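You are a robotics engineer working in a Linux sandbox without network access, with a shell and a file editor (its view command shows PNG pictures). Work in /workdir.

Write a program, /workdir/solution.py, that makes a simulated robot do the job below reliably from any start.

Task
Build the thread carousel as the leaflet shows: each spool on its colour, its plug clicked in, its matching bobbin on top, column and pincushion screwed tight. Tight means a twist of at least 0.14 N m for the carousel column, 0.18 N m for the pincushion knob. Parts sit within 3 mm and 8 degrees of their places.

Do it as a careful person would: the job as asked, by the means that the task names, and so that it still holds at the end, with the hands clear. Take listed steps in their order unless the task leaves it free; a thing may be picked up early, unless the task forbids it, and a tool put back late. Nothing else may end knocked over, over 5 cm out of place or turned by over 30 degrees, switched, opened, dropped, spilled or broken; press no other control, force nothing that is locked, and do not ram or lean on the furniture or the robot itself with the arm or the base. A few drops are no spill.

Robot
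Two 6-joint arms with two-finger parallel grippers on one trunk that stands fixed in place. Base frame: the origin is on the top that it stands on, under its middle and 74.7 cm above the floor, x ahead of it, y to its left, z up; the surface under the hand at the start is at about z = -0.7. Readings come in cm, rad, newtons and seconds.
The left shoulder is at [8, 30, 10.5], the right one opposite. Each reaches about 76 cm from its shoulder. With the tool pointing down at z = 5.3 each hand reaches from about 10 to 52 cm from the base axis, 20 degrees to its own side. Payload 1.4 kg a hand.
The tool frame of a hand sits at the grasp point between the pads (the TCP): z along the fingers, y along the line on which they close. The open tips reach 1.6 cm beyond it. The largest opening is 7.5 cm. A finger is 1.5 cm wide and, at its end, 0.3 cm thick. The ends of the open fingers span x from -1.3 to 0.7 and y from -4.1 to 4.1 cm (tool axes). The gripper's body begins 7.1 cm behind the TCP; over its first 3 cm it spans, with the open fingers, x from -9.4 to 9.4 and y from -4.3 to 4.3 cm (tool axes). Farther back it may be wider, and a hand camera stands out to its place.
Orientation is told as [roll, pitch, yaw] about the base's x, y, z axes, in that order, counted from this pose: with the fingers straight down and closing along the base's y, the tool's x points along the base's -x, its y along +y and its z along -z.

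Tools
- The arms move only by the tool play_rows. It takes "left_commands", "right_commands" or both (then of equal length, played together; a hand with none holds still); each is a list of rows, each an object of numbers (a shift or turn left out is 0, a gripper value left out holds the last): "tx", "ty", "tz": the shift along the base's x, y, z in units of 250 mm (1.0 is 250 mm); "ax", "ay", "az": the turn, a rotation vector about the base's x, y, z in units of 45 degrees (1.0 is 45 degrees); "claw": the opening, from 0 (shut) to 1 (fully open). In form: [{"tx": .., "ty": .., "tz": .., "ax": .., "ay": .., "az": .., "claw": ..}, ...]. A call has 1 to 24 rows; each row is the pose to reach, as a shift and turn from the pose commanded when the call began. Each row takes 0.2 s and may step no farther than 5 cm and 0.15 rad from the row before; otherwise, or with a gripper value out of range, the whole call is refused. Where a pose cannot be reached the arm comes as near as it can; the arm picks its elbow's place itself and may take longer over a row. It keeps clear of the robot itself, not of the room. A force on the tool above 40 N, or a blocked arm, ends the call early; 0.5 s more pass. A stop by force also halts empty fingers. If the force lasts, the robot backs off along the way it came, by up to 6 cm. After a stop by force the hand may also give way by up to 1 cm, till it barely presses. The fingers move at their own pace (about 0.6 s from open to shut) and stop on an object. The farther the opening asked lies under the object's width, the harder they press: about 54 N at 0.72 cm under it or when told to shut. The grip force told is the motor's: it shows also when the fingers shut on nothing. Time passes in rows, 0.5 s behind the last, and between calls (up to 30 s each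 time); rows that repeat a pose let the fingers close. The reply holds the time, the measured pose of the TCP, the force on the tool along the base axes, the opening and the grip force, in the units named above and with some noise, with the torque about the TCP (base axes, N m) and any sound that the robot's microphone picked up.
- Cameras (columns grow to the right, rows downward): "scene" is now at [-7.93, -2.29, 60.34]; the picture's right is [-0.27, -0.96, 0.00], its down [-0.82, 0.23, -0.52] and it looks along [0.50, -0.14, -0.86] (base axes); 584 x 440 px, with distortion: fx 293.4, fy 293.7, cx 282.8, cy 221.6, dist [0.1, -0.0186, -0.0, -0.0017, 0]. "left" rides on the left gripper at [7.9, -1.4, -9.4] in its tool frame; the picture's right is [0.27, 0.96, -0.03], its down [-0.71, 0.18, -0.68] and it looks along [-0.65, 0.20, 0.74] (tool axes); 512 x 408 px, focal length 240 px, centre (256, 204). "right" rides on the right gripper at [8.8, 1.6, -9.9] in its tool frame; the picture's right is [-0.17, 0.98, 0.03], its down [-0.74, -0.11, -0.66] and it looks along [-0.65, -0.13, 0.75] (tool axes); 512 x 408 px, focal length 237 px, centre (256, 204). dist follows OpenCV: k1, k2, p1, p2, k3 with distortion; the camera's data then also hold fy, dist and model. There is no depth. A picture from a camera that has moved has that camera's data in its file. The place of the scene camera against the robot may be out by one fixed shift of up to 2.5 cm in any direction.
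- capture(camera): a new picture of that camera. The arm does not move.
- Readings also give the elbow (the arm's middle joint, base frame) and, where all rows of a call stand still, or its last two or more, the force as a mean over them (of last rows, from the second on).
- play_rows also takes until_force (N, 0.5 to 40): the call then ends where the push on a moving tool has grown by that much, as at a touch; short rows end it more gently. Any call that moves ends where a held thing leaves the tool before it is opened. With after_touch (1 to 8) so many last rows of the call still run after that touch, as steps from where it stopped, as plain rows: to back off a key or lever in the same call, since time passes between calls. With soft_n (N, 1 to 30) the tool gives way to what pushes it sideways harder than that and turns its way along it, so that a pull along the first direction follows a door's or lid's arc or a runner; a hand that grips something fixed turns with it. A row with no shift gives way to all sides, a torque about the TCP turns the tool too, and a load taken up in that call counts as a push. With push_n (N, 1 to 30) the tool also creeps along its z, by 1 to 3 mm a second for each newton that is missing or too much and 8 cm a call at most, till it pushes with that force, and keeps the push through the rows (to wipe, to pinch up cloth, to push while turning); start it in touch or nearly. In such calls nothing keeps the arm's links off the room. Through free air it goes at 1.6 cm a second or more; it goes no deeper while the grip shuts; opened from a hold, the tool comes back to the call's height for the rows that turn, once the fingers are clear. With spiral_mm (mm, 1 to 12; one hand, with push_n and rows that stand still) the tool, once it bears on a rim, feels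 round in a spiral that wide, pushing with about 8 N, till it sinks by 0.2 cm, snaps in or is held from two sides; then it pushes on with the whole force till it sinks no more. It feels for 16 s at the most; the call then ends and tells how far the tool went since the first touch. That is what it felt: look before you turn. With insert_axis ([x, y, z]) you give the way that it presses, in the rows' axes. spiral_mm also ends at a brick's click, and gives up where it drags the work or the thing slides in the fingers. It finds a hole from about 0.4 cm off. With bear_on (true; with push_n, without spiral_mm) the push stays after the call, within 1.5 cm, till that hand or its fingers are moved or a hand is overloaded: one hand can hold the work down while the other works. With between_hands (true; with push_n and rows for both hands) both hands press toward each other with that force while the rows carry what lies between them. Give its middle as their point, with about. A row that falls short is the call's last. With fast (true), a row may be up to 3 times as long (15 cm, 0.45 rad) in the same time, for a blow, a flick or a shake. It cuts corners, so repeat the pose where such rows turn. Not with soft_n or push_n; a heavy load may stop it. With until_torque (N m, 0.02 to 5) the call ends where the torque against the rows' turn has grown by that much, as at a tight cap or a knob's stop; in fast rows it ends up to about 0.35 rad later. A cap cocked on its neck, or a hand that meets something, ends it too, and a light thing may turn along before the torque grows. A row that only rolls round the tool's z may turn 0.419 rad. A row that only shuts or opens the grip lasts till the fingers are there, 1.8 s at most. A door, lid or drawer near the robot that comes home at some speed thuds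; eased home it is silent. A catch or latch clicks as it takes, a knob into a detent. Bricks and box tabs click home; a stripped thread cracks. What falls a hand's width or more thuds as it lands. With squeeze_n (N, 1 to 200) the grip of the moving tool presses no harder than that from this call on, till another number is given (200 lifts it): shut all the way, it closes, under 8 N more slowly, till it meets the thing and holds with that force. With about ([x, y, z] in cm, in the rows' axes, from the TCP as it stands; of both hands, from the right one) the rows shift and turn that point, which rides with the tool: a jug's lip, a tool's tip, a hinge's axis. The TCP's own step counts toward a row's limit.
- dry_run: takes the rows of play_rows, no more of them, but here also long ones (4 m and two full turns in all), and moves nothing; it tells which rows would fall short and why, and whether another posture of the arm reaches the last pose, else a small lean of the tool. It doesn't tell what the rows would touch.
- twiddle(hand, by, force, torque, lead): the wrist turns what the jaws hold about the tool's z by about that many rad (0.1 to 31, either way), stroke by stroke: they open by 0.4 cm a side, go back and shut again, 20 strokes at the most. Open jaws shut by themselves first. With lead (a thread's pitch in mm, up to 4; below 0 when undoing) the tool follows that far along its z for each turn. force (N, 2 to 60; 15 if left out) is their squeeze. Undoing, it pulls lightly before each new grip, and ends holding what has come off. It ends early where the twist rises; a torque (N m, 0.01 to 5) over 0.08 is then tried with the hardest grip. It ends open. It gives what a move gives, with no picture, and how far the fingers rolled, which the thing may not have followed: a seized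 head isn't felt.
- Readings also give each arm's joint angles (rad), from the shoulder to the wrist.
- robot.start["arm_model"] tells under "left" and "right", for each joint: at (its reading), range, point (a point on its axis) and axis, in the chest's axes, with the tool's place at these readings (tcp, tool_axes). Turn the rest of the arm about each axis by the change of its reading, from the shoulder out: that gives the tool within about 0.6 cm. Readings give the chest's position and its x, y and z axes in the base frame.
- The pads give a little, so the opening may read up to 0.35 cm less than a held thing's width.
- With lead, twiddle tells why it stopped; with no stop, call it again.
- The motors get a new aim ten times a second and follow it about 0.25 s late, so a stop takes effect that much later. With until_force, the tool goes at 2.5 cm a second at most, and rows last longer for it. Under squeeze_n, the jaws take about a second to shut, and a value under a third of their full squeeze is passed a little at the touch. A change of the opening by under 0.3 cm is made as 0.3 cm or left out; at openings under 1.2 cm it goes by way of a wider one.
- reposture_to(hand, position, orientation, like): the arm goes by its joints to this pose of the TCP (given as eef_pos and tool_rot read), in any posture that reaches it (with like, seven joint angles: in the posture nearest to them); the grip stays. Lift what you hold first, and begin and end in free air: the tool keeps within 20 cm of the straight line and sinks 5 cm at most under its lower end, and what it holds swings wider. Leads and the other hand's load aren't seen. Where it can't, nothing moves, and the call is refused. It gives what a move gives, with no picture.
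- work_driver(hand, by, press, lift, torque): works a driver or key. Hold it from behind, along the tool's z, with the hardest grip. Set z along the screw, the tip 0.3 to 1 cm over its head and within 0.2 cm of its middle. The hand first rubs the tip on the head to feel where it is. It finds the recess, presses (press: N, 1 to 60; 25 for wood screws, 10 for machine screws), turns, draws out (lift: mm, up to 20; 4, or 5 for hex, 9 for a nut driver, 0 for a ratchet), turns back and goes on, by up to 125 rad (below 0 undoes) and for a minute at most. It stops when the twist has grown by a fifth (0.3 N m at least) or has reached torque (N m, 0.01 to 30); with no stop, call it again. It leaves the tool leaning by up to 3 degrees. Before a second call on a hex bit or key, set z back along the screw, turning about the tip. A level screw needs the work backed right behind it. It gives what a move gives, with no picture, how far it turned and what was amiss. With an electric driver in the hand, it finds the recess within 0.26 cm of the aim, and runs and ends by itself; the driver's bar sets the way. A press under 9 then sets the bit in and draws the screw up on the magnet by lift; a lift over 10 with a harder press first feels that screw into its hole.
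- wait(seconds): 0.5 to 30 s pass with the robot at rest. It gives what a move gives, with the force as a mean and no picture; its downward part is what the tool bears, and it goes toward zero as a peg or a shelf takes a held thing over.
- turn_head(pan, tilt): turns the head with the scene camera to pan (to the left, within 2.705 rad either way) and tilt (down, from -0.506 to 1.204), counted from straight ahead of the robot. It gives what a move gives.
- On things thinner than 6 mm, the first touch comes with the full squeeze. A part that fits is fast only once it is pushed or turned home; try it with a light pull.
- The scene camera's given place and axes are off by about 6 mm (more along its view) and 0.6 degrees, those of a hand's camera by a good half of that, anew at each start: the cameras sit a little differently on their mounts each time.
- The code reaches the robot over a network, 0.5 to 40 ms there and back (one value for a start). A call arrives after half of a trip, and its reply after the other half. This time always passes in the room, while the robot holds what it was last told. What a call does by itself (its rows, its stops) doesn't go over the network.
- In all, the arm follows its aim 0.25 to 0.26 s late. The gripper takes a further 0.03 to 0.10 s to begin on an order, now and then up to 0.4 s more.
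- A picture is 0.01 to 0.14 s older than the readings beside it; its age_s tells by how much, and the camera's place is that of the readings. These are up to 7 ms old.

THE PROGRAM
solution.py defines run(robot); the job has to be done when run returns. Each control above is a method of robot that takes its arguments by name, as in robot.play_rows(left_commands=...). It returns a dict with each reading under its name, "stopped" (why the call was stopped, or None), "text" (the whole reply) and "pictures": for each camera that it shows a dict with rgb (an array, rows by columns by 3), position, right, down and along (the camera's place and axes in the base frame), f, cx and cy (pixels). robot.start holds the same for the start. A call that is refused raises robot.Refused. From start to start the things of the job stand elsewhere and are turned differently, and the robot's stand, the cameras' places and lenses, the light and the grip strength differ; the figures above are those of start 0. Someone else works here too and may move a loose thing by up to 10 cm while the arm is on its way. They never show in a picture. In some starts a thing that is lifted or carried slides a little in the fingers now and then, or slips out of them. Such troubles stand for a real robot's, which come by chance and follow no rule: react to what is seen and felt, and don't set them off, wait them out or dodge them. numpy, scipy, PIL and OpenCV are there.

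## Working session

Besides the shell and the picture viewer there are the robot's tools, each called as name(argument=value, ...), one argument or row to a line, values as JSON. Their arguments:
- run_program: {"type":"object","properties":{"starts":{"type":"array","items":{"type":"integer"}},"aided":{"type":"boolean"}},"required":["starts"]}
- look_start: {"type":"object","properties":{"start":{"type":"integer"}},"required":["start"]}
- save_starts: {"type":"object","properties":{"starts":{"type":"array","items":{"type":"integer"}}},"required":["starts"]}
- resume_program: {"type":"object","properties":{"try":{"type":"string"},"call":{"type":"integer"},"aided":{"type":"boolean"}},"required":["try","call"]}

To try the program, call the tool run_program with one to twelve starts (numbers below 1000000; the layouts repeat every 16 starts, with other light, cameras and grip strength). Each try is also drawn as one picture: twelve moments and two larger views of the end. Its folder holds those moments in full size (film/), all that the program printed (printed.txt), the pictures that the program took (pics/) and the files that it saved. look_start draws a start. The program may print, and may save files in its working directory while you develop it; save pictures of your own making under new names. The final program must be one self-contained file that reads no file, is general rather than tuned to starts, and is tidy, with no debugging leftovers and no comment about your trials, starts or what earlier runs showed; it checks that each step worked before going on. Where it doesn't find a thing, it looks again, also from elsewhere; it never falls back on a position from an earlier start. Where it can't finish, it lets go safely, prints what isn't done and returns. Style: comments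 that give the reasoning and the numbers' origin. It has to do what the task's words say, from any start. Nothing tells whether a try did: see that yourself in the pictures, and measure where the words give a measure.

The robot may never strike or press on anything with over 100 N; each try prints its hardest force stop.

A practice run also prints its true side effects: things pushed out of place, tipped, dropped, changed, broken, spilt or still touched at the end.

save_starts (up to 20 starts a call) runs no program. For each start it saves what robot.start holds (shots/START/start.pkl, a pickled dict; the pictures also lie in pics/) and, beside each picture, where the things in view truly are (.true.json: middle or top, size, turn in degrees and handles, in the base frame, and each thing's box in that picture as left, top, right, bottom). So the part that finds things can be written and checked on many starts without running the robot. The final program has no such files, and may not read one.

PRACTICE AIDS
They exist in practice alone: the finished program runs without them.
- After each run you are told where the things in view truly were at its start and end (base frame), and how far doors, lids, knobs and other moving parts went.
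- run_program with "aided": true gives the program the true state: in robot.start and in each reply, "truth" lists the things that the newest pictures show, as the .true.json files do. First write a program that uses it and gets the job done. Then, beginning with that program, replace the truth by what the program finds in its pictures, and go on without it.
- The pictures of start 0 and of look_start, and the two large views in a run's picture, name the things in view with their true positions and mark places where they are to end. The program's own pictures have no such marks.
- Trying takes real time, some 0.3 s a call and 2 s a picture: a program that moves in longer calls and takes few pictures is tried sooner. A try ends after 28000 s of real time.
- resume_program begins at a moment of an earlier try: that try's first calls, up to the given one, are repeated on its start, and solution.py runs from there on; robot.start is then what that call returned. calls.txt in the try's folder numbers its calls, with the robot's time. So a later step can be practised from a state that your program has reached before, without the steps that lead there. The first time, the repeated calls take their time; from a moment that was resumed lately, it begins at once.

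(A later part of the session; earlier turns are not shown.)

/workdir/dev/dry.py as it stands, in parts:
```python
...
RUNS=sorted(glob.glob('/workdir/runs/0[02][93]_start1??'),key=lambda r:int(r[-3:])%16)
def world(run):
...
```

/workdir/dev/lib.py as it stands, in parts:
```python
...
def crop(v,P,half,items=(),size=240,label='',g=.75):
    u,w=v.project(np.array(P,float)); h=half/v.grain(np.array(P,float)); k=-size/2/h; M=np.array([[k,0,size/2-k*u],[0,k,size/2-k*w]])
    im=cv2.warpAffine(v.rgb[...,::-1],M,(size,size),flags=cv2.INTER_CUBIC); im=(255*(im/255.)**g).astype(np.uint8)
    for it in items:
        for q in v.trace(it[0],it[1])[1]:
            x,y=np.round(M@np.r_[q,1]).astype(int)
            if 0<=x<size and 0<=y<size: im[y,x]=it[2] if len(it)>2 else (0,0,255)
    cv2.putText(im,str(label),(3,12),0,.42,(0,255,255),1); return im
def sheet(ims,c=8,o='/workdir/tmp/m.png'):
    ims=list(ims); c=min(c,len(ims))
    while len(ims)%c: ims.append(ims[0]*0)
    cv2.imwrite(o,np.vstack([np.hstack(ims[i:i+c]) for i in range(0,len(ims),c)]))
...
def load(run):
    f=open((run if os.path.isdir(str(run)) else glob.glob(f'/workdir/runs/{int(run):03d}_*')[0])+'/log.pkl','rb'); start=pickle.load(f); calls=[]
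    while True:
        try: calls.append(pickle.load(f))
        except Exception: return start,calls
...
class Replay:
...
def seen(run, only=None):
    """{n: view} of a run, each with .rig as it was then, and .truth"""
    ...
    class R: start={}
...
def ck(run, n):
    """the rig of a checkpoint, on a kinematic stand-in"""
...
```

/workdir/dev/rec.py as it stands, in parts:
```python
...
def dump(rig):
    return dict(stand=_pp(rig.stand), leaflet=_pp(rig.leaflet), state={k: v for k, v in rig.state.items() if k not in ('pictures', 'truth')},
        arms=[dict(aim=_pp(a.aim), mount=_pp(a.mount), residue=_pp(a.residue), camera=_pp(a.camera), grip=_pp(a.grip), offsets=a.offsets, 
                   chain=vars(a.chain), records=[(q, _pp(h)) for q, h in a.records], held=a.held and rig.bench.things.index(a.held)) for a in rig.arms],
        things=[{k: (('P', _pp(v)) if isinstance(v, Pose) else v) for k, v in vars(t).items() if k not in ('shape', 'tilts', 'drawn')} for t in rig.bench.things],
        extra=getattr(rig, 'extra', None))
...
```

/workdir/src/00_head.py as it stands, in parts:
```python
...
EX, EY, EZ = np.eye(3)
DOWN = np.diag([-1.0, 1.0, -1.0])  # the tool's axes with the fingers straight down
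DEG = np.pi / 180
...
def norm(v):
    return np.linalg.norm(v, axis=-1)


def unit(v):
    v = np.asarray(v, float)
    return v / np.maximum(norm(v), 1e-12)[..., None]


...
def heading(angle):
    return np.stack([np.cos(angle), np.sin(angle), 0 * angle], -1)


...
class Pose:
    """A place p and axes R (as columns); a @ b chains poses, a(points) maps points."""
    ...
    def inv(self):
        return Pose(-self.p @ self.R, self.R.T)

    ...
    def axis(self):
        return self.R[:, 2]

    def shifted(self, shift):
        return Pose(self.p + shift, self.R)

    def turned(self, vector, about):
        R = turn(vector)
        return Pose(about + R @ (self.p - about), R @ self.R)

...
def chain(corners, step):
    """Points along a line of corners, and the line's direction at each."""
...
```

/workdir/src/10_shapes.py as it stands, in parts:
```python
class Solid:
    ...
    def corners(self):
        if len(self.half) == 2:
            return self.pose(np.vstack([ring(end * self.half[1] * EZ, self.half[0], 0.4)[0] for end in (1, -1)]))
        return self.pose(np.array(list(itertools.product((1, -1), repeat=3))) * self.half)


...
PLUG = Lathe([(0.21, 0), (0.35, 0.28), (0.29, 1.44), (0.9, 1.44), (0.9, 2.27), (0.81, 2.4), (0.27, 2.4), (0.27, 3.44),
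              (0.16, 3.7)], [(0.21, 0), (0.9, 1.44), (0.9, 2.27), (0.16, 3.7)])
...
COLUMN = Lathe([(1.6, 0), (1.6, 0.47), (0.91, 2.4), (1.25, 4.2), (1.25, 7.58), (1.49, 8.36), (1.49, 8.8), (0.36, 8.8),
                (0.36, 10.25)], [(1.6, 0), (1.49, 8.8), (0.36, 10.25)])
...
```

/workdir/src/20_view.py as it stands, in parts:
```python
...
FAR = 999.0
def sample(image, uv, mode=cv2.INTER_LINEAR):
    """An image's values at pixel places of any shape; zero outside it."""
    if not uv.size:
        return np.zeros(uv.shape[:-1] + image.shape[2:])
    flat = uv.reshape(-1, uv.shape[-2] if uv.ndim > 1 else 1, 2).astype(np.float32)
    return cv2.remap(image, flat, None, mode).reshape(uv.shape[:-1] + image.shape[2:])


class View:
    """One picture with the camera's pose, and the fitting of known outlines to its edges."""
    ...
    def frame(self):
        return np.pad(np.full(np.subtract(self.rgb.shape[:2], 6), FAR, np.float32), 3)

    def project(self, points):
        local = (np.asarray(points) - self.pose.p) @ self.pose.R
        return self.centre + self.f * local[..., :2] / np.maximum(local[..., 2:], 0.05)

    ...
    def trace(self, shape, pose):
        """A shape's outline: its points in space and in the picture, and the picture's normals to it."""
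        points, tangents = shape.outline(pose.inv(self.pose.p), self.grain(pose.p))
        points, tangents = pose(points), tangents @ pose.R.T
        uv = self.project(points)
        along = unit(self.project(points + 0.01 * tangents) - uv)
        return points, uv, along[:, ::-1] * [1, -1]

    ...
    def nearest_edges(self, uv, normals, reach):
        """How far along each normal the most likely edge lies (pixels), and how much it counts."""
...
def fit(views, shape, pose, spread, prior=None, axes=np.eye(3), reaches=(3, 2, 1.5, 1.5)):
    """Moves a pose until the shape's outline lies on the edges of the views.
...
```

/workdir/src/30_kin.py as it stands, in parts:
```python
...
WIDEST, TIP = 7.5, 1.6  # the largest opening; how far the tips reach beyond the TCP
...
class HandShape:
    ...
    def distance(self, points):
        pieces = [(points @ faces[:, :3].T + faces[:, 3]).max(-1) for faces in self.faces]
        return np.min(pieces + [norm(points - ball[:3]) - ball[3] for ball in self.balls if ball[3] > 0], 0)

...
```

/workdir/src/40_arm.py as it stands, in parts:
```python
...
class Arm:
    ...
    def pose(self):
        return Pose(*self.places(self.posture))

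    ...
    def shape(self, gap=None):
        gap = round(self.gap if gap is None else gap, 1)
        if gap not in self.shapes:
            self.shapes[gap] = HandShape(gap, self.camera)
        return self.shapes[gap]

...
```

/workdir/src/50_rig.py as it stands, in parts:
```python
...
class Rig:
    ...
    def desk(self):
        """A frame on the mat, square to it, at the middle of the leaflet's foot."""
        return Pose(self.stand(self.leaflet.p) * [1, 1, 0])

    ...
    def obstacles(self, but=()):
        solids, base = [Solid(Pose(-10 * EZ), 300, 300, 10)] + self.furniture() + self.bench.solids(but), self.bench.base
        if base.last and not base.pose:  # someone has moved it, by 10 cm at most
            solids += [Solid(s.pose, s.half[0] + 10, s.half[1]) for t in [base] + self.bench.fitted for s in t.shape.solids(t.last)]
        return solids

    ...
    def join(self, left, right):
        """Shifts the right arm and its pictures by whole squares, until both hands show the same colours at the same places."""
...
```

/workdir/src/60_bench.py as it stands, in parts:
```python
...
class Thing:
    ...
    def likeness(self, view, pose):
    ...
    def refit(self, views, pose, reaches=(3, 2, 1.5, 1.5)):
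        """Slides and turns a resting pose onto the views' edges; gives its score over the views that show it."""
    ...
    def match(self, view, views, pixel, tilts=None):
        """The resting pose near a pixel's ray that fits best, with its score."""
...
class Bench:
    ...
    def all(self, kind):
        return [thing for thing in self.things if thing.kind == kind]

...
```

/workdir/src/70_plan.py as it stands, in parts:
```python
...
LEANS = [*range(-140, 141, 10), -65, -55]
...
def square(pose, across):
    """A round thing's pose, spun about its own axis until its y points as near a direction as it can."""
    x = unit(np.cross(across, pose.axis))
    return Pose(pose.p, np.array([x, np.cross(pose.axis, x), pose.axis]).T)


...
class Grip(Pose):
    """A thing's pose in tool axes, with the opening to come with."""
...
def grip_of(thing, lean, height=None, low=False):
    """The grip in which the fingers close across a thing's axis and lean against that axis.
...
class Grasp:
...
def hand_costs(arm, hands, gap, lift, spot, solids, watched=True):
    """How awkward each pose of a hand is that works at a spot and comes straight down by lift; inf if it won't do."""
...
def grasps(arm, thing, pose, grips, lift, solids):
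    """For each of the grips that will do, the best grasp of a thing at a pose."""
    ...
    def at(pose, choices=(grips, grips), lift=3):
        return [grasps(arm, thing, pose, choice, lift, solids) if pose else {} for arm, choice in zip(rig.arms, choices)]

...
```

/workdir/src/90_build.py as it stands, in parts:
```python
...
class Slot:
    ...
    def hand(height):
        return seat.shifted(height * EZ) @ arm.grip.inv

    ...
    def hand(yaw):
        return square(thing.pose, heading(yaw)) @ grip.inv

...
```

View /workdir/runs/037_start101/film.png

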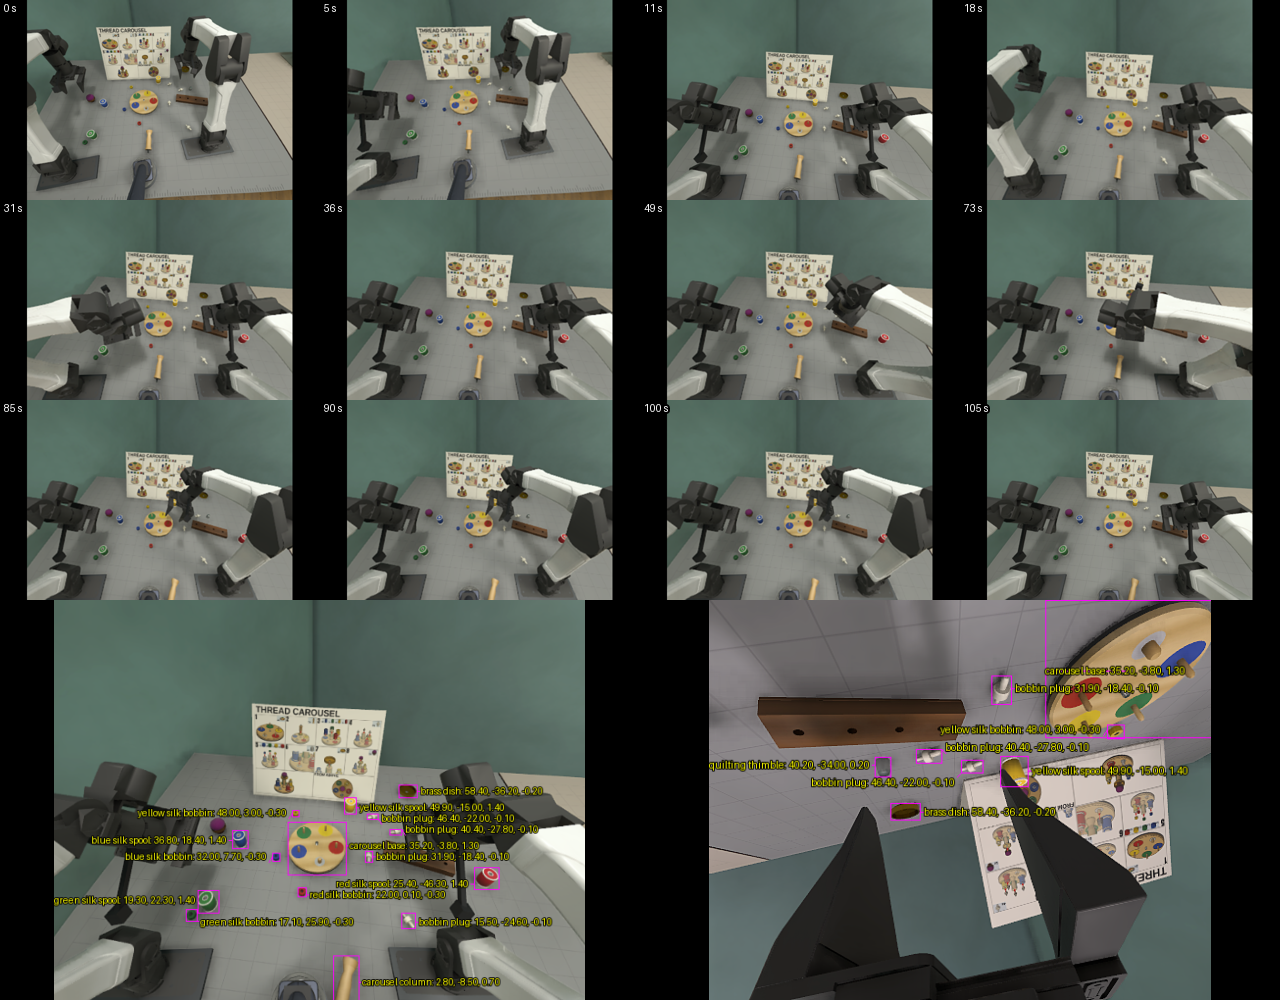

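```bash
cd /workdir && cat dev/mc.py; sed -n 60,200p dev/lib.py; grep -h -E "REVIEW|SEEK" runs/03[1357]*/notes.txt | sed 's/  */ /g' | cut -c1-120 | head -50
```

```text
src=open('/workdir/dev/dry.py').read(); exec(src[:src.index("if __name__")])
rng=np.random.default_rng(1); N=bad=0
CAMS=[[a.camera for a in Rig(Fake(int(n))).arms] for n in os.listdir('/workdir/shots')]
for run in RUNS[int(sys.argv[1])::2]:
    rig,paints=world(run)
    for t in rig.bench.things[2:]:
        p0=t.pose
        for k in range(4):
            for a,c in zip(rig.arms,CAMS[rng.integers(len(CAMS))]): a.camera,a.shapes=c,{}
            solids=rig.obstacles([t])
            while True:
                t.pose=p0.shifted((k>0)*rng.uniform(4,10)*heading(np.array(rng.uniform(0,7))))
                if not k or min(s.distance(x.corners()).min() for s in solids[1:] for x in t.shape.solids(t.pose))>.5: break
            grips=[grip_of(t,l) for l in LEANS if upright(t.pose) or abs(l)>=20]
            c=min([g.cost for a in rig.arms for g in grasps(a,t,t.pose,grips,3,solids).values()],default=99)
            if c>2 and t.kind=='plug': c=min([g.cost for a in rig.arms for g in grasps(a,t,t.pose,rough_grips(t),3,solids).values()]+[c])
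            N+=1
            if c>50:
                bad+=1; near=min(((min(s.distance(x.corners()).min() for s in o.shape.solids(o.pose) for x in t.shape.solids(t.pose)),o.kind) for o in rig.bench.things if o is not t))
                print(f'L{int(run[-3:])%16}',k,t.kind,rig.stand.inv(t.pose.p)[:2].round(),'desk',rig.desk.inv(t.pose.p)[:2].round(),'r',min(norm(t.pose.p-a.foot) for a in rig.arms).round(),round(near[0],1),near[1],flush=True)
        t.pose=p0
print(N,bad)
    return start,out
def note(*a): print(*a)
def surveyed(run):
    """rig and views as after set_up, from a survey run's out.pkl, and the truth in the mat frame (roughly)"""
    V,P,A=pickle.load(open(run+'/out.pkl','rb')); rp=Replay(run); r=Rig(rp); r.stand=Pose(*P[0])@Pose((-6*('009_' in run),0,0)); r.leaflet=Pose(*P[1])
    for a,x in zip(r.arms,A): a.mount=Pose(x[0],x[1]); a.offsets=x[2]; a.camera=Pose(x[3],x[4])
    lf=r.stand@r.leaflet; r.find_stand(); r.leaflet=r.stand.inv@lf
    views=[]
    for side,pic,p,R,sight in V:
        v=View(pic); v.pose=Pose(p,R); v.sight=sight; v.arm=r.arms[side=='right']; v.anchored=True; v.posture=v.arm.postures([v.pose@v.arm.camera.inv])[0]; views.append(v)
    T={}
    for t in rp.start['truth']+[t for n,k,x in rp.calls if n=='capture' for t in x['truth']]: T[(t['name'],*np.round(np.array(t['centre'])/1.5))]=t
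    return r,views,list(T.values())
def with_rec():
    import __main__; exec(open('/workdir/dev/rec.py').read(), vars(__main__))
def aims(run, aim0=None):
    """per play_rows: side, aim pose, reply"""
    start,calls=load(run); aim=aim0 or {s:Pose(start[s+'_eef_pos'],rpy(start[s+'_tool_rot'])) for s in ('left','right')}; out=[]
    for i,(n,k,r) in enumerate(calls):
        if n!='play_rows' or isinstance(r,str): continue
        for s in aim:
            if s+'_commands' in k:
                w=k[s+'_commands'][-1]
                aim[s]=Pose(aim[s].p+25*np.array([w['tx'],w['ty'],w['tz']]),turn(np.array([w['ax'],w['ay'],w['az']])*45*DEG)@aim[s].R)
                if r['stopped']: aim[s]=Pose(r[s+'_eef_pos'],rpy(r[s+'_tool_rot']))
                out.append((i+1,s,aim[s],r))
    return out
def layout(n):
    """a rig in its own base frame with the bench filled from the saved truth"""
    rig=Rig(Fake(n)); T={}
    for f in glob.glob(f'/workdir/shots/{n}/**/*.true.json',recursive=True):
        J=json.load(open(f)); J=J if isinstance(J,list) else J['things']
        for t in J: T[(t['name'],*t['centre'])]=t
    T=list(T.values()); lf=[t for t in T if t['name']=='leaflet']
    yaw=(lf[0]['yaw']+90)*DEG if lf else 0
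    rig.stand=Pose(0*EZ,turn(-yaw*EZ))
    for a in rig.arms: a.mount=rig.stand
    c=np.array(lf[0]['centre'] if lf else (80,0,0.))*[1,1,0]
    rig.leaflet=Pose(c-7.4*heading(np.array(yaw))+.45*EZ,turn(yaw*EZ)@turn(30*DEG*EY)); rng=np.random.default_rng(n)
    for t in T:
        for th in rig.bench.things:
            if th.pose is None and t['name'].endswith(th.kind) and (th.kind not in('spool','bobbin') or th.paint in t['name']):
                p=th.resting(next(iter(th.tilts)),1)[0]; y={'base':t['yaw']-90,'block':t['yaw']}.get(th.kind,rng.uniform(0,360))
                th.pose=rig.stand@p.turned(y*DEG*EZ,p.p).shifted(np.array(t['centre'])*[1,1,0]); break
    return rig

def seen(run, only=None):
    """{n: view} of a run, each with .rig as it was then, and .truth"""
    d=run if os.path.isdir(str(run)) else glob.glob(f'/workdir/runs/{int(run):03d}_*')[0]
    G=dict(globals()); src=open('/workdir/dev/rec.py').read(); exec('RIG=[None]\n'+src[src.index('def _pp'):],G)
    st,calls=load(d); f=open(d+'/views.pkl','rb'); out={}
    class R: start={}
    while True:
        try: n,side,pose,anch,q,D=pickle.load(f)
        except EOFError: return out
        if only and n not in only: continue
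        r=calls[n-1][2]; v=View(r['pictures'][side]); v.rig=G['restore'](R,D); v.arm=v.rig.arms[side=='right']; v.pose,v.anchored,v.posture,v.truth,v.n=Pose(*pose),anch,q,r.get('truth'),n
        v.arm.screen(v); out[n]=v

def align(rig,T):
    """true base frame -> mat frame, from the painted things"""
    P=[(np.array(x['centre']),t.pose.p) for t in rig.bench.things if t.pose and t.kind in('spool','bobbin','dish','base') for x in T if x['name'].endswith(t.kind) and (t.kind not in('spool','bobbin') or t.paint in x['name'])]
    a,b=map(np.array,zip(*P)); mk=lambda x:rig.stand.turned(x[2]*EZ,0*EZ).shifted([x[0],x[1],0])
    return mk(least_squares(lambda x:(mk(x)(a)-b)[:,:2].ravel(),np.zeros(3),loss='cauchy',f_scale=.3).x)

def ck(run, n):
    """the rig of a checkpoint, on a kinematic stand-in"""
    d=run if os.path.isdir(str(run)) else '/workdir/runs/'+run
    G=dict(globals()); src=open('/workdir/dev/rec.py').read(); exec('RIG=[None]\n'+src[src.index('def _pp'):],G)
    D=pickle.load(open(f'{d}/ck{n:04d}.pkl','rb')); fk=Fake(0); fk.state={**D['state'],'stopped':None}; fk.start={**fk.start,**D['state']}
    rig=G['restore'](fk,D); slots=leaflet_steps(rig.extra[0])
    for s,(k,dn) in zip(slots,rig.extra[1]): s.thing,s.done=k and rig.bench.things[k],dn
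    return rig,slots

def resurvey(run):
    """rig and views as after set_up, rebuilt from a whole try's log with the present code (cached)"""
    d=run if os.path.isdir(run) else '/workdir/runs/'+run; st,S=shots(d); f=open(d+'/views.pkl','rb'); rough=[]
    first=int(open(d+'/notes.txt').read().split('CHECKPOINT ')[1].split()[0])
    V=[v for v in seen(d,range(min(first,70)+1)).values() if not v.arm.records]; rig=V[-1].rig; rp=Replay(d,1); r0=Rig(rp)
    for a,b in zip(rig.arms,r0.arms): a.home=b.home
    for v in V: v.arm=rig.arms[v.arm.side=='right']
    rig.survey=lambda arm:[v for v in V if v.arm is arm]; rig.find_leaflet=lambda:None
    for a in rig.arms: a.travel=lambda *x:None
    views=rig.set_up(); T={}
    for t in [t for v in V for t in v.truth or []]: T[(t['name'],*np.round(np.array(t['centre'])/1.5))]=t
    for v,o in zip(views,V): v.n=o.n
    return rig,views,list(T.values())
[568 958s] REVIEW knob [ 0.04 -0.01 0. ]
[571 961s] REVIEW knob [-0. 0. 0.]
[574 964s] REVIEW knob [-0.04 -0.02 0. ]
[53 71s] SEEK blue spool 1 0.838 [ 64.32 -45.16 2.25] [-0. -0. 1.] None
[80 110s] SEEK plug 7 0.449 [75.09 9.64 0.85] [-0.32 -0.94 -0.1 ] None
[496 841s] SEEK plug 3 0.496 [64.44 4.39 0.85] [-0.99 0. -0.1 ] [75.09 9.64 0.85]
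[67 90s] SEEK column 1 0.716 [ 13.21 -13.61 1.53] [ 1. -0.08 -0.02] [ 15.19 -13.91 1.53]
[243 418s] SEEK blue spool 1 0.886 [20.91 27.59 2.25] [ 0. -0. 1.] [19.41 19.46 2.25]
[482 814s] SEEK yellow bobbin 1 0.946 [34.61 19.69 0.58] [0. 0. 1.] [29.51 16.21 0.58]
[57 78s] SEEK plug 1 0.72 [ 13.25 -29.14 0.85] [-0.09 0.99 -0.1 ] None
[457 764s] SEEK yellow spool 11 0.597 [ 27.75 -25.21 1.65] [-0.22 -0.98 0. ] [43.1 -5.34 4.25]
[53 73s] SEEK blue spool 1 0.877 [ 63.47 -43.76 2.25] [-0. -0. 1.] None
[95 144s] SEEK plug 10 0.503 [ 38.91 -16.99 0.85] [ 0.9 -0.43 -0.1 ] None
[217 399s] REVIEW plug None
[240 445s] SEEK blue spool 1 0.903 [ 63.47 -43.76 2.25] [-0. -0. 1.] [ 63.47 -43.76 2.25]
[264 498s] REVIEW blue spool [ 0.9 -1.78 -0. ]
[540 919s] SEEK plug 9 0.498 [ 27.46 -26.4 0.85] [ 0.86 -0.5 -0.1 ] [ 38.91 -16.99 0.85]
[585 984s] SEEK plug 14 0.453 [28.94 -3.87 0.85] [ 0.86 -0.5 -0.1 ] [ 27.46 -26.4 0.85]
[601 1006s] SEEK plug 2 0.457 [ 19.8 -56.92 0.85] [-0.43 0.89 -0.1 ] [28.94 -3.87 0.85]
[57 78s] SEEK plug 1 0.707 [ 13.39 -29.23 0.85] [-0.1 0.99 -0.1 ] None
[98 142s] REVIEW plug None
[98 142s] SEEK column 1 0.71 [ 42.02 -29.86 1.53] [-0.99 0.14 -0.02] [ 39.2 -30.79 1.55]
[69 102s] SEEK column 1 0.823 [ 51.08 -23.23 1.53] [ 0.11 -0.99 -0.02] [ 42.69 -18.07 1.53]
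[261 463s] REVIEW plug None
[437 738s] SEEK plug 1 0.864 [13.11 -8.98 0.85] [-0.88 0.46 -0.1 ] [ 18.27 -11.06 0.85]
[57 79s] REVIEW column None
[65 93s] REVIEW plug [2.27 1.43 0. ]
[65 93s] SEEK column 1 0.743 [ 21.33 -25.34 1.53] [ 0.02 1. -0.02] [ 26.39 -33.57 1.53]
[180 346s] REVIEW yellow spool [ 8.17 1.41 -0. ]
[204 378s] REVIEW yellow spool [-6.81 -0.54 -0. ]
[211 383s] REVIEW yellow spool [-1.41 -0.09 -0. ]
[88 122s] SEEK column 1 0.73 [ 36.27 -38.57 1.53] [-1. 0.07 -0.02] [ 34.33 -38.5 1.55]
[73 109s] SEEK plug 2 0.788 [ 14.03 -19.33 0.85] [ 0.11 -0.99 -0.1 ] [28.64 21.67 0.85]
[485 822s] SEEK plug 1 0.857 [23.75 -4.41 0.85] [-0.77 -0.63 -0.1 ] [ 14.02 -19.36 0.85]
[515 886s] REVIEW plug [ 0.85 -7.56 -0. ]
[132 205s] SEEK plug 15 0.852 [ 19.81 -51.87 0.85] [-0.4 0.91 -0.1 ] [14.53 13.02 0.85]
[302 534s] SEEK blue spool 1 0.861 [ 63.48 -38.76 2.25] [-0. -0. 1.] [ 63.48 -38.78 2.25]
[327 582s] REVIEW blue spool [ 0.98 -1.33 -0. ]
[673 1100s] REVIEW blue bobbin [-1.1 0.22 -0. ]
[673 1100s] SEEK blue spool 1 0.667 [25.76 14.18 1.65] [ 0.76 -0.65 -0. ] [24.01 -2.3 4.25]
[62 95s] SEEK thimble 2 0.541 [ 13.23 -17.47 1. ] [0. 0. 1.] None
[241 432s] SEEK green spool 1 0.732 [36.57 29.33 2.25] [0. 0. 1.] [40.96 35.41 2.25]
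[545 908s] REVIEW knob None
[762 1250s] REVIEW knob None
[771 1261s] SEEK knob 1 0.877 [ 13.5 -13.63 2.47] [ 0. -0. 1.] [ 17.83 -22.23 2.47]
[72 103s] REVIEW column [-5.02 0.03 -0. ]
[136 209s] REVIEW column [ 5.03 -0.02 0. ]
[142 218s] SEEK plug 13 0.652 [34.88 5.68 0.85] [ 0.56 -0.82 -0.1 ] [ 6.12 37.71 0.85]
[155 242s] SEEK plug 2 0.819 [27.5 2.59 0.85] [ 0.28 0.95 -0.1 ] None
[162 257s] SEEK thimble 1 0.469 [-0. 32.98 0.85] [-0.99 0.09 -0.14] None
```

```bash
cd /workdir && cat > tmp/t.py <<'EOF'
exec(open('dev/lib.py').read())
print(sorted(glob.glob('runs/037_start101/ck*'))[:3])
rig,slots=ck('037_start101',63); t=rig.bench.all('column')[0]; print(rig.stand.inv(t.pose.p),t.pose.axis@rig.stand.R,[a.chain.foot for a in rig.arms],rig.arms[1].chain.low,rig.arms[1].chain.high)
solids=rig.obstacles([t]); frame=square(t.pose,np.cross(EZ,t.pose.axis)); a0=np.arctan2(t.pose.axis[1],t.pose.axis[0])/DEG
res=[]
for h in (2.4,4.4,6.6,8.3):
  P=list(itertools.product([y+k for y in range(-30,31,15) for k in (0,180)],range(-24,25,8),range(-40,41,10)))
  H=[Pose(frame(COLUMN.at(h)),Rotation.from_euler('ZXY',(a0+y,b,l),degrees=True).as_matrix()@DOWN)@Pose((.15,0,.5-TIP)) for y,b,l in P]
  for arm in rig.arms:
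    c=hand_costs(arm,H,4.0,3,t.pose.p,solids)
    res+=[(round(x,1),arm.side,h,p) for x,p in zip(c,P) if x<99]
res.sort(); print(len(res),res[:6]); print([r for r in res if r[3][0]%180==0][:8]); print([r for r in res if r[3][0]%180==0 and r[3][1]==0][:4]); print([r for r in res if r[2]==6.6][:4])
EOF
python3 tmp/t.py | sed 's/np.float64//g'; (timeout 560 python3 dev/mc.py 0 > tmp/d1.txt & timeout 560 python3 dev/mc.py 1 > tmp/d2.txt; wait; cat tmp/d1.txt tmp/d2.txt)
```

```text
['runs/037_start101/ck0052.pkl', 'runs/037_start101/ck0063.pkl', 'runs/037_start101/ck0066.pkl']
[ 2.9  -8.55  0.58] [-0.93  0.36 -0.02] [array([ 6.02, 30.  ,  0.  ]), array([  6.02, -30.  ,   0.  ])] [-2.58 -3.11  0.3  -2.87 -1.3  -2.06] [3.02 0.49 2.81 0.21 1.3  2.06]
316 [((0.6), 'right', 2.4, (195, 8, 20)), ((0.6), 'right', 2.4, (210, 0, 20)), ((0.6), 'right', 2.4, (210, 8, 0)), ((0.6), 'right', 2.4, (210, 8, 10)), ((0.6), 'right', 2.4, (210, 8, 20)), ((0.6), 'right', 2.4, (210, 16, 10))]
[((0.7), 'right', 2.4, (180, 0, 30)), ((0.8), 'left', 2.4, (180, 0, -10)), ((0.8), 'right', 2.4, (0, -16, -20)), ((0.8), 'right', 2.4, (180, -8, 30)), ((0.8), 'right', 2.4, (180, 8, 20)), ((0.8), 'right', 2.4, (180, 8, 30)), ((0.9), 'left', 2.4, (180, 0, 0)), ((0.9), 'right', 2.4, (0, -24, -10))]
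[((0.7), 'right', 2.4, (180, 0, 30)), ((0.8), 'left', 2.4, (180, 0, -10)), ((0.9), 'left', 2.4, (180, 0, 0)), ((1.0), 'right', 2.4, (0, 0, -30))]
[]
L8 3 column [ 56. -34.] desk [ -6. -21.] r 51.0 1.9 plug
L11 2 column [ 40. -33.] desk [-20. -23.] r 32.0 0.8 block
L13 1 column [ 19. -19.] desk [-34. -18.] r 17.0 2.0 knob
512 3
L7 1 spool [ 13. -28.] desk [-42. -30.] r 6.0 11.7 column
L9 1 spool [13. 31.] desk [-45.  17.] r 7.0 11.3 bobbin
448 2
```

```bash
cd /workdir && cat > tmp/mc2.py <<'EOF'
src=open('/workdir/dev/dry.py').read(); exec(src[:src.index("if __name__")])
rng=np.random.default_rng(1); N=0; out=collections.Counter()
def rough(t,hs,yaws,banks):
    frame, grips = square(t.pose, np.cross(EZ, t.pose.axis)), []; a0=np.arctan2(t.pose.axis[1],t.pose.axis[0])/DEG
    for h,yaw,k, bank, lean in itertools.product(hs,yaws,(0,180), banks, range(-40, 41, 10)):
        axes = Rotation.from_euler('ZXY', (a0+yaw+k, bank, lean), degrees=True).as_matrix() @ DOWN
        grip = (Pose(frame(t.shape.at(h)), axes) @ Pose((0.15 + lean / 130, 0, 0.6 - abs(bank) / 200 - TIP))).inv @ frame
        grips.append(Grip(grip, round(2*t.shape.radius+.6 + (t.shape.height - 2 * t.shape.radius) * grip.axis[1] ** 2, 1)))
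    return sorted(grips, key=lambda grip: grip.gap)
for run in RUNS[int(sys.argv[1])::2]:
    rig,paints=world(run); t=rig.bench.things[2]; p0=t.pose; solids=rig.obstacles([t])
    for k in range(40):
        while True:
            t.pose=p0.turned(rng.uniform(-.3,.3)*EZ,p0.p).shifted(rng.uniform(4,10)*heading(np.array(rng.uniform(0,7))))
            if min(s.distance(x.corners()).min() for s in solids[1:] for x in t.shape.solids(t.pose))>.3: break
        best=lambda grips:min([g.cost for a in rig.arms for g in grasps(a,t,t.pose,grips,3,solids).values()],default=99)
        N+=1; H=(2.4,4.6,6.6,8.3)
        if best([grip_of(t,l) for l in LEANS if abs(l)>=20])>3:
            c=[best(rough(t,*x)) for x in ((H,[0],[0]),(H,[0],[-16,0,16]),(H,[-30,-15,0,15,30],[-16,0,16]))]
            near=min(((min(s.distance(x.corners()).min() for s in o.shape.solids(o.pose) for x in t.shape.solids(t.pose)),o.kind) for o in rig.bench.things if o is not t))
            out[tuple(int(x<3) for x in c)]+=1
            if c[0]>3: print(f'L{int(run[-3:])%16}',np.round(c,1),rig.stand.inv(t.pose.p)[:2].round(),'desk',rig.desk.inv(t.pose.p)[:2].round(),'r',min(norm(t.pose.p-a.foot) for a in rig.arms).round(),round(near[0],1),near[1],flush=True)
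print(N,out)
EOF
(timeout 560 python3 tmp/mc2.py 0 > tmp/d1.txt 2>&1 & timeout 560 python3 tmp/mc2.py 1 > tmp/d2.txt 2>&1; wait; cat tmp/d1.txt tmp/d2.txt); W=130 dev/n 037_start102 'settle|carousel|sighted|reply|height|gap' | awk -F'[][ ]' '$2>=300 && $2<=540'
```

```text
L11 [4.4 0.5 0.5] [ 50. -38.] desk [-11. -29.] r 42.0 0.6 dish
L11 [4.6 0.5 0.5] [ 49. -37.] desk [-11. -28.] r 42.0 1.0 dish
L13 [99.   1.5  1.5] [  8. -18.] desk [-45. -17.] r 13.0 3.4 knob
L15 [99.   3.1  2.8] [ 31. -27.] desk [-18. -30.] r 27.0 0.5 block
L15 [99.   4.7  3. ] [ 32. -28.] desk [-16. -31.] r 28.0 0.7 block
320 Counter({(1, 1, 1): 42, (0, 1, 1): 3, (0, 0, 1): 2})
280 Counter({(1, 1, 1): 24})
[306 500s] follow plug .02 [-.63 -.55 -.] 3.354 True
[306 500s] SETBACK the plug is not where it was
[312 507s] CHECKPOINT 312 yellow plug
[316 514s] follow plug .721 [-.01 -.1 .] 176.214 True
[316 514s] plan plug 5.744 left .978 .446 -110.0 .0 [17.56 4.21 .94]
[321 527s] follow plug .676 [-.05 .05 -.] .326 True
[324 531s] follow plug .697 [-.01 .01 -.] .544 True
[328 540s] at grasp [-.01 -.06 .02]
[333 547s] SLID plug .441 .564 [-.11 -.02 -.12] [.12 26.56 .34] 1.64
[341 559s] follow plug .609 [-.46 -.35 -.09] 173.798 True
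[341 559s] plan plug 5.545 left .419 .552 90.0 .0 [23.8 9.96 .94]
[345 568s] follow plug .662 [.11 .05 -.] .631 True
[348 572s] follow plug .502 [.01 -.01 .] .49 True
[350 575s] at grasp [.04 -.07 .02]
[355 581s] grip plug .667 .667 [.03 . .02] [. .05 .03] 1.61
[364 592s] follow plug .748 [.01 .06 -.09] .702 True
[364 592s] plan plug 5.517 left .659 .452 -90.0 .0 [17.68 7.21 .94]
[372 608s] follow plug .75 [.12 -. -.] 1.567 True
[375 611s] follow plug .423 [-.08 -.01 .] .341 True
[377 614s] at grasp [-.02 -. .02]
[382 619s] grip plug .647 .647 [.01 -. .01] [-. 1.91 -.37] 1.61
[390 632s] follow plug .704 [-.03 -.33 -.09] 177.926 True
[390 632s] plan plug 5.576 left .495 .524 80.0 .0 [26.67 6.84 .94]
[394 642s] follow plug .614 [-.07 .05 -.] .951 True
[397 645s] follow plug .405 [.08 -.01 -.] 3.628 True
[399 648s] at grasp [-.08 .06 .05]
[404 654s] grip plug .374 .471 [-.03 -.01 -.02] [-.24 -1.8 -1.41] 1.61
[413 666s] follow plug .62 [.2 -.16 -.09] 179.9 True
[413 666s] plan plug 5.422 left .514 .459 -110.0 .0 [17.68 7.21 .94]
[418 675s] follow plug .806 [.01 .03 -.] .371 True
[421 678s] follow plug .667 [.01 .02 .] .973 True
[423 682s] at grasp [-.06 -.08 -.02]
[428 687s] grip plug .574 .577 [.05 -.01 .04] [.45 1.38 1.23] 1.61
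[436 700s] follow plug .653 [-.15 -.12 -.09] 2.895 True
[436 700s] plan plug 5.331 left .423 .423 -100.0 .0 [17.68 7.21 .94]
[440 709s] follow plug .539 [.04 .09 .] 1.169 True
[443 713s] follow plug .519 [.02 -.03 .] .959 True
[445 716s] at grasp [-.02 .01 -.01]
[450 719s] grip plug .54 .54 [.01 -.02 .01] [-.01 1.3 -.05] 1.61
[454 727s] SETBACK the plug gets no nearer to its place
[466 739s] CHECKPOINT 466 yellow plug
[470 746s] follow plug .793 [.02 .03 .] 1.433 True
[470 746s] plan plug 2.893 left .692 2.201 60.0 .0 None
[474 753s] follow plug .58 [-.02 -.01 -.] 1.332 True
[477 757s] follow plug .506 [.01 -.02 -.] .35 True
[479 760s] at grasp [.09 .12 .04]
[485 768s] grip plug .662 .662 [.01 -. .01] [.54 -.11 .93] 1.61
[485 768s] align .0 [-.07 -.47 2.61] [.01 .02 1.] [-.01 -. -.06]
[487 772s] grip plug .762 .763 [-. .02 -.] [-.26 -.09 -.45] 1.61
[487 772s] align .0 [.01 -.02 -.03] [. . 1.] [-.08 .01 -.12]
[489 776s] lower 0 [-.02 -.06 .37] 1.0 [1.1, -1.5, 6.5]
[492 780s] press .859 left
[500 792s] push 12 .37 [1.0, -.7, 10.2] [-.14 .03 -.2] []
[501 794s] push 17 .37 [-.9, .0, 13.0] [-.17 .04 -.69] ['snap']
[505 798s] CHECKPOINT 505 green plug
[510 802s] follow plug .598 [-.03 -.19 -.] .685 True
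[510 802s] plan plug 5.188 right .475 .661 70.0 .0 [26.43 .85 .94]
[516 814s] follow plug .763 [.06 -.04 -.] .908 True
[519 818s] follow plug .714 [-.01 -.01 -.] .013 True
[521 821s] at grasp [.03 . .03]
[526 827s] grip plug .533 .53 [.03 .02 .02] [.38 .22 1.06] 1.61
[537 847s] follow plug .782 [.12 . .] 2.881 True
[537 847s] plan plug 3.88 left 2.657 1.223 50.0 .0 None
```

```bash
cd /workdir && cat > tmp/t.py <<'EOF'
exec(open('dev/lib.py').read())
N=[306,316,321,324,333,341,345,364,390,394,413,436,470,474]
V=seen('runs/037_start102',N); ims=[]
for n in N:
    v=V[n]; a=v.arm; P=[t.pose or t.last for t in v.rig.bench.all('plug') if not t.seat]
    p=v.pose@a.camera.inv@a.grip if a.held else max(P,key=lambda p:unit(p.p-v.pose.p)@v.pose.axis)
    t=v.rig.bench.all('plug')[0]; f=t.refit([v],p.turned(np.pi*EZ,p.p))
    ims.append(crop(v,p.p,2.6,[(PLUG,p)],size=220,label=f'{n} {t.likeness(v,p):.2f} flip {f[0]:.2f} d{norm(p.p-v.pose.p):.0f}'))
sheet(ims,7)
EOF
python3 tmp/t.py; W=110 dev/n 037_start102 'settle|carousel|sighted|reply|height|gap' | grep -E "pale|SEEK"
```

```text
[46 50s] pale plug .684 2
[46 50s] pale thimble .824 3
[46 50s] pale plug .722 4
[46 50s] pale plug .759 5
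[46 50s] pale plug .796 7
[580 914s] pale plug .801 1
[583 916s] SEEK plug 1 [50.8 -25.73 .85] [-.81 -.58 -.1] [47.65 -17.45 .85]
[823 1248s] SEEK dish 1 [25.98 1.62 .7] [-. -. -1.] [30.44 4.16 .7]
```

View /workdir/tmp/m.png

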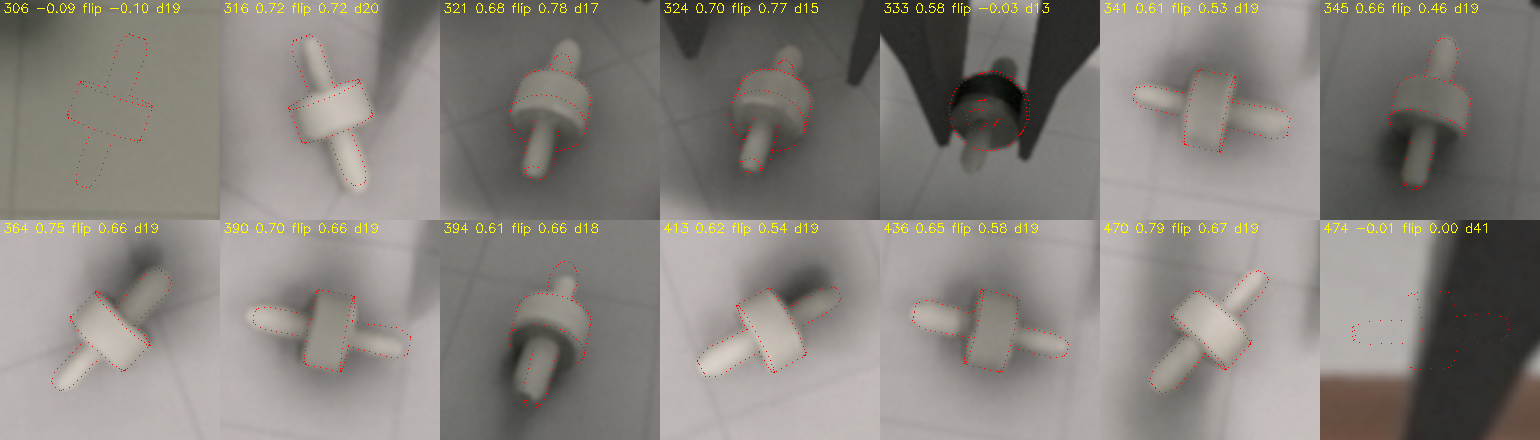

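```bash
cd /workdir && cat > dev/plugset.py <<'EOF'
"""all views in which a lying plug was followed, labelled by which way round it finally clicked in"""
exec(open('/workdir/dev/lib.py').read())
import re
out=[]
for d in sorted(glob.glob(f'/workdir/runs/{sys.argv[1]}_*')):
    seq=[]; items=[]
    L=[re.match(r'\[(\d+) \d+s\] (.*)',l) for l in open(d+'/notes.txt')]; L=[(int(m[1]),m[2]) for m in L if m]
    for i,(n,b) in enumerate(L):
        f=[float(x) for x in re.findall(r'-?\d+\.?\d*(?:e-?\d+)?',b)]
        if b.startswith('SETBACK') and 'nearer' not in b: seq=[]
        if b.startswith('follow plug') and f[0]>.26: seq.append((n,f[4]>90,L[i+1][1].startswith('plan')))
        if b.startswith('push') and 'snap' in b:
            wrong=False
            for n,flip,afresh in seq[::-1]: items.append((n,wrong,afresh)); wrong^=flip
            seq=[]
    if not items: continue
    V=seen(d,[n for n,_,_ in items])
    for n,wrong,afresh in sorted(items):
        v=V[n]; hand=v.pose@v.arm.camera.inv; ray=hand.R@unit([-.5,0,.87])
        P=[t.pose for t in v.rig.bench.all('plug') if t.pose and not t.seat]
        p=min(P,key=lambda p:norm(np.cross(p.p-v.pose.p,ray)) if afresh else norm((p.p-hand.p)[:2]))
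        out.append((d.split('/')[-1],n,afresh,wrong,v.picture,(v.pose.p,v.pose.R),(p.p,p.R),(v.sight>(p.p-v.pose.p)@v.pose.axis)))
pickle.dump(out,open(f'/workdir/tmp/plugs{sys.argv[2]}.pkl','wb')); print(len(out),sum(o[2] for o in out),[(o[0],o[1]) for o in out if o[2] and o[3]])
EOF
(python3 dev/plugset.py '03[15]' a & python3 dev/plugset.py '03[37]' b; wait); python3 -c "
exec(open('dev/lib.py').read())
v=seen('runs/037_start102',[316])[316]; print([t for t in v.truth if 'bobbin plug' in t['name']][:1])"
```

```text
470 156 [('035_start77', 481), ('035_start93', 489), ('035_start99', 577)]
490 163 [('033_start45', 754), ('037_start102', 316), ('037_start102', 390)]
[{'name': 'bobbin plug', 'centre': [49.3, -22.5, 0.8], 'size': [1.8, 1.8, 3.7], 'yaw': -57.0, 'tilt': 96, 'foot_top_z': [-0.7, 2.2]}]
```

```bash
cd /workdir && cat > tmp/pl.py <<'EOF'
exec(open('/workdir/dev/lib.py').read())
D=[o for k in 'ab' for o in pickle.load(open(f'tmp/plugs{k}.pkl','rb'))]
def item(o):
    v=View(o[4]); v.pose=Pose(*o[5]); v.sight=np.where(o[7],FAR,0).astype(np.float32); return v,Pose(*o[6])
def widths(view,pose,lo=1.1,hi=1.55):
    across=unit(np.cross(pose.axis,pose.p-view.pose.p)); t=np.arange(-.6,.601,.02); out=[]
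    for end in (-1,1):
        pts=pose(np.outer(end*np.linspace(lo,hi,7),EZ))[:,None]+t[:,None]*across
        prof=sample(view.image,view.project(pts),cv2.INTER_CUBIC).mean(0); s=norm(np.gradient(prof,axis=0))
        e=[]
        for m in (t<-.14,t>.14):
            w=(s[m]/s[m].max())**6; e.append(w@t[m]/w.sum())
        out.append(e[1]-e[0])
    return out
if __name__=='__main__':
    R=[]; th=Thing('plug'); bad=[]
    for o in D:
        v,p=item(o); w=widths(v,p); s=-1 if o[3] else 1
        f=th.refit([v],p.turned(np.pi*EZ,p.p))[0]
        R.append((o[2],s*(w[0]-w[1]),s*(th.likeness(v,p)-f),*w[::s],abs(unit(p.p-v.pose.p)@p.axis)))
        if o[2] and R[-1][1]<.05: bad.append(crop(v,p.p,2.6,[(PLUG,p)],size=190,label=f'{o[0][1:3]}_{o[0][9:]} {o[1]} {"W" if o[3] else ""} {w[0]:.2f} {w[1]:.2f}'))
    R=np.array(R)
    for a in (1,0):
        A=R[R[:,0]==a]; print(a,len(A))
        for k in range(1,6): print('  ',np.percentile(A[:,k],[0,1,3,10,50,90,100]),(A[:,k]<0).sum())
    print(len(bad)); sheet(bad[:24],8)
EOF
python3 tmp/pl.py
```

```text
1 319
   [-0.42 -0.01  0.09  0.14  0.19  0.23  0.32] 5
   [-0.13 -0.04  0.04  0.09  0.16  0.21  0.27] 6
   [0.54 0.54 0.56 0.58 0.63 0.68 0.84] 0
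   [0.39 0.4  0.41 0.42 0.44 0.49 0.99] 0
   [0.   0.01 0.02 0.04 0.11 0.19 0.56] 0
0 641
   [-0.4  -0.36 -0.21  0.03  0.2   0.42  0.65] 48
   [-0.1  -0.05 -0.02  0.03  0.14  0.27  0.42] 31
   [0.44 0.51 0.56 0.6  0.71 0.95 1.18] 0
   [0.39 0.42 0.43 0.46 0.53 0.56 1.14] 0
   [0.01 0.05 0.11 0.26 0.71 0.86 0.92] 0
5
```

View /workdir/tmp/m.png

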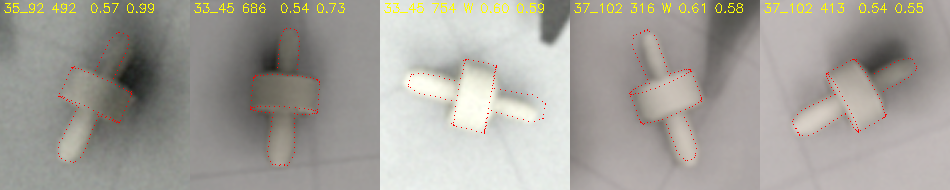

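```bash
cd /workdir && cat > tmp/pl2.py <<'EOF'
src=open('tmp/pl.py').read(); exec(src[:src.index('if __name__')])
R=[]; th=Thing('plug'); bad=[]
for o in D:
    if not o[2]: continue
    v,p=item(o); P=[th.refit([v],p)[1],max((th.refit([v],p.turned(np.pi*EZ,p.p).shifted(k*p.axis*[1,1,0])) for k in (0,.14)),key=lambda r:r[0])[1]][::-1 if o[3] else 1]
    free=[fit([v],PLUG,q,[1,1,.1,.3,.3,.3]) for q in P]
    w=[widths(v,q) for q in P]; dev=[min(abs(a-.63),.15)+min(abs(b-.44),.15) for a,b in w]
    def res(q):
        pts,uv,n=v.trace(PLUG,q); off,worth=v.nearest_edges(uv,n,2); return np.mean(worth/(1+(off/.5)**2))
    s=[th.likeness(v,q) for q in P]
    R.append((s[0]-s[1],dev[1]-dev[0],res(P[0])-res(P[1]),res(free[0])-res(free[1]),th.likeness(v,free[0])-th.likeness(v,free[1]),free[0].axis[2]))
    if R[-1][0]<.04 or R[-1][3]<.04: bad.append(crop(v,p.p,2.6,[(PLUG,free[0])],size=190,label=f'{o[0][1:3]}_{o[0][9:]} {o[1]} '+' '.join(f'{100*x:.0f}' for x in R[-1][:4])))
R=np.array(R)
for k in range(R.shape[1]): print(np.percentile(R[:,k],[0,.5,1,3,10,50,90,100]),(R[:,k]<0).sum(),R[:,k].mean()/R[:,k].std())
sheet(bad[:24],8)
EOF
python3 tmp/pl2.py
```

```text
[-0.1  -0.07 -0.05  0.01  0.05  0.11  0.15  0.22] 7 2.3098705221822033
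[-0.06 -0.03  0.02  0.11  0.18  0.26  0.28  0.3 ] 3 4.642824610140115
[-0.07 -0.03 -0.03  0.    0.05  0.12  0.19  0.25] 10 2.096127702642014
[-0.04 -0.04 -0.04 -0.02  0.02  0.09  0.16  0.26] 22 1.6370922512820691
[-0.14 -0.06 -0.04 -0.01  0.03  0.08  0.13  0.23] 14 1.8224481419415903
[-0.2  -0.18 -0.17 -0.16 -0.14 -0.08 -0.04  0.04] 315 -2.078882038233275
```

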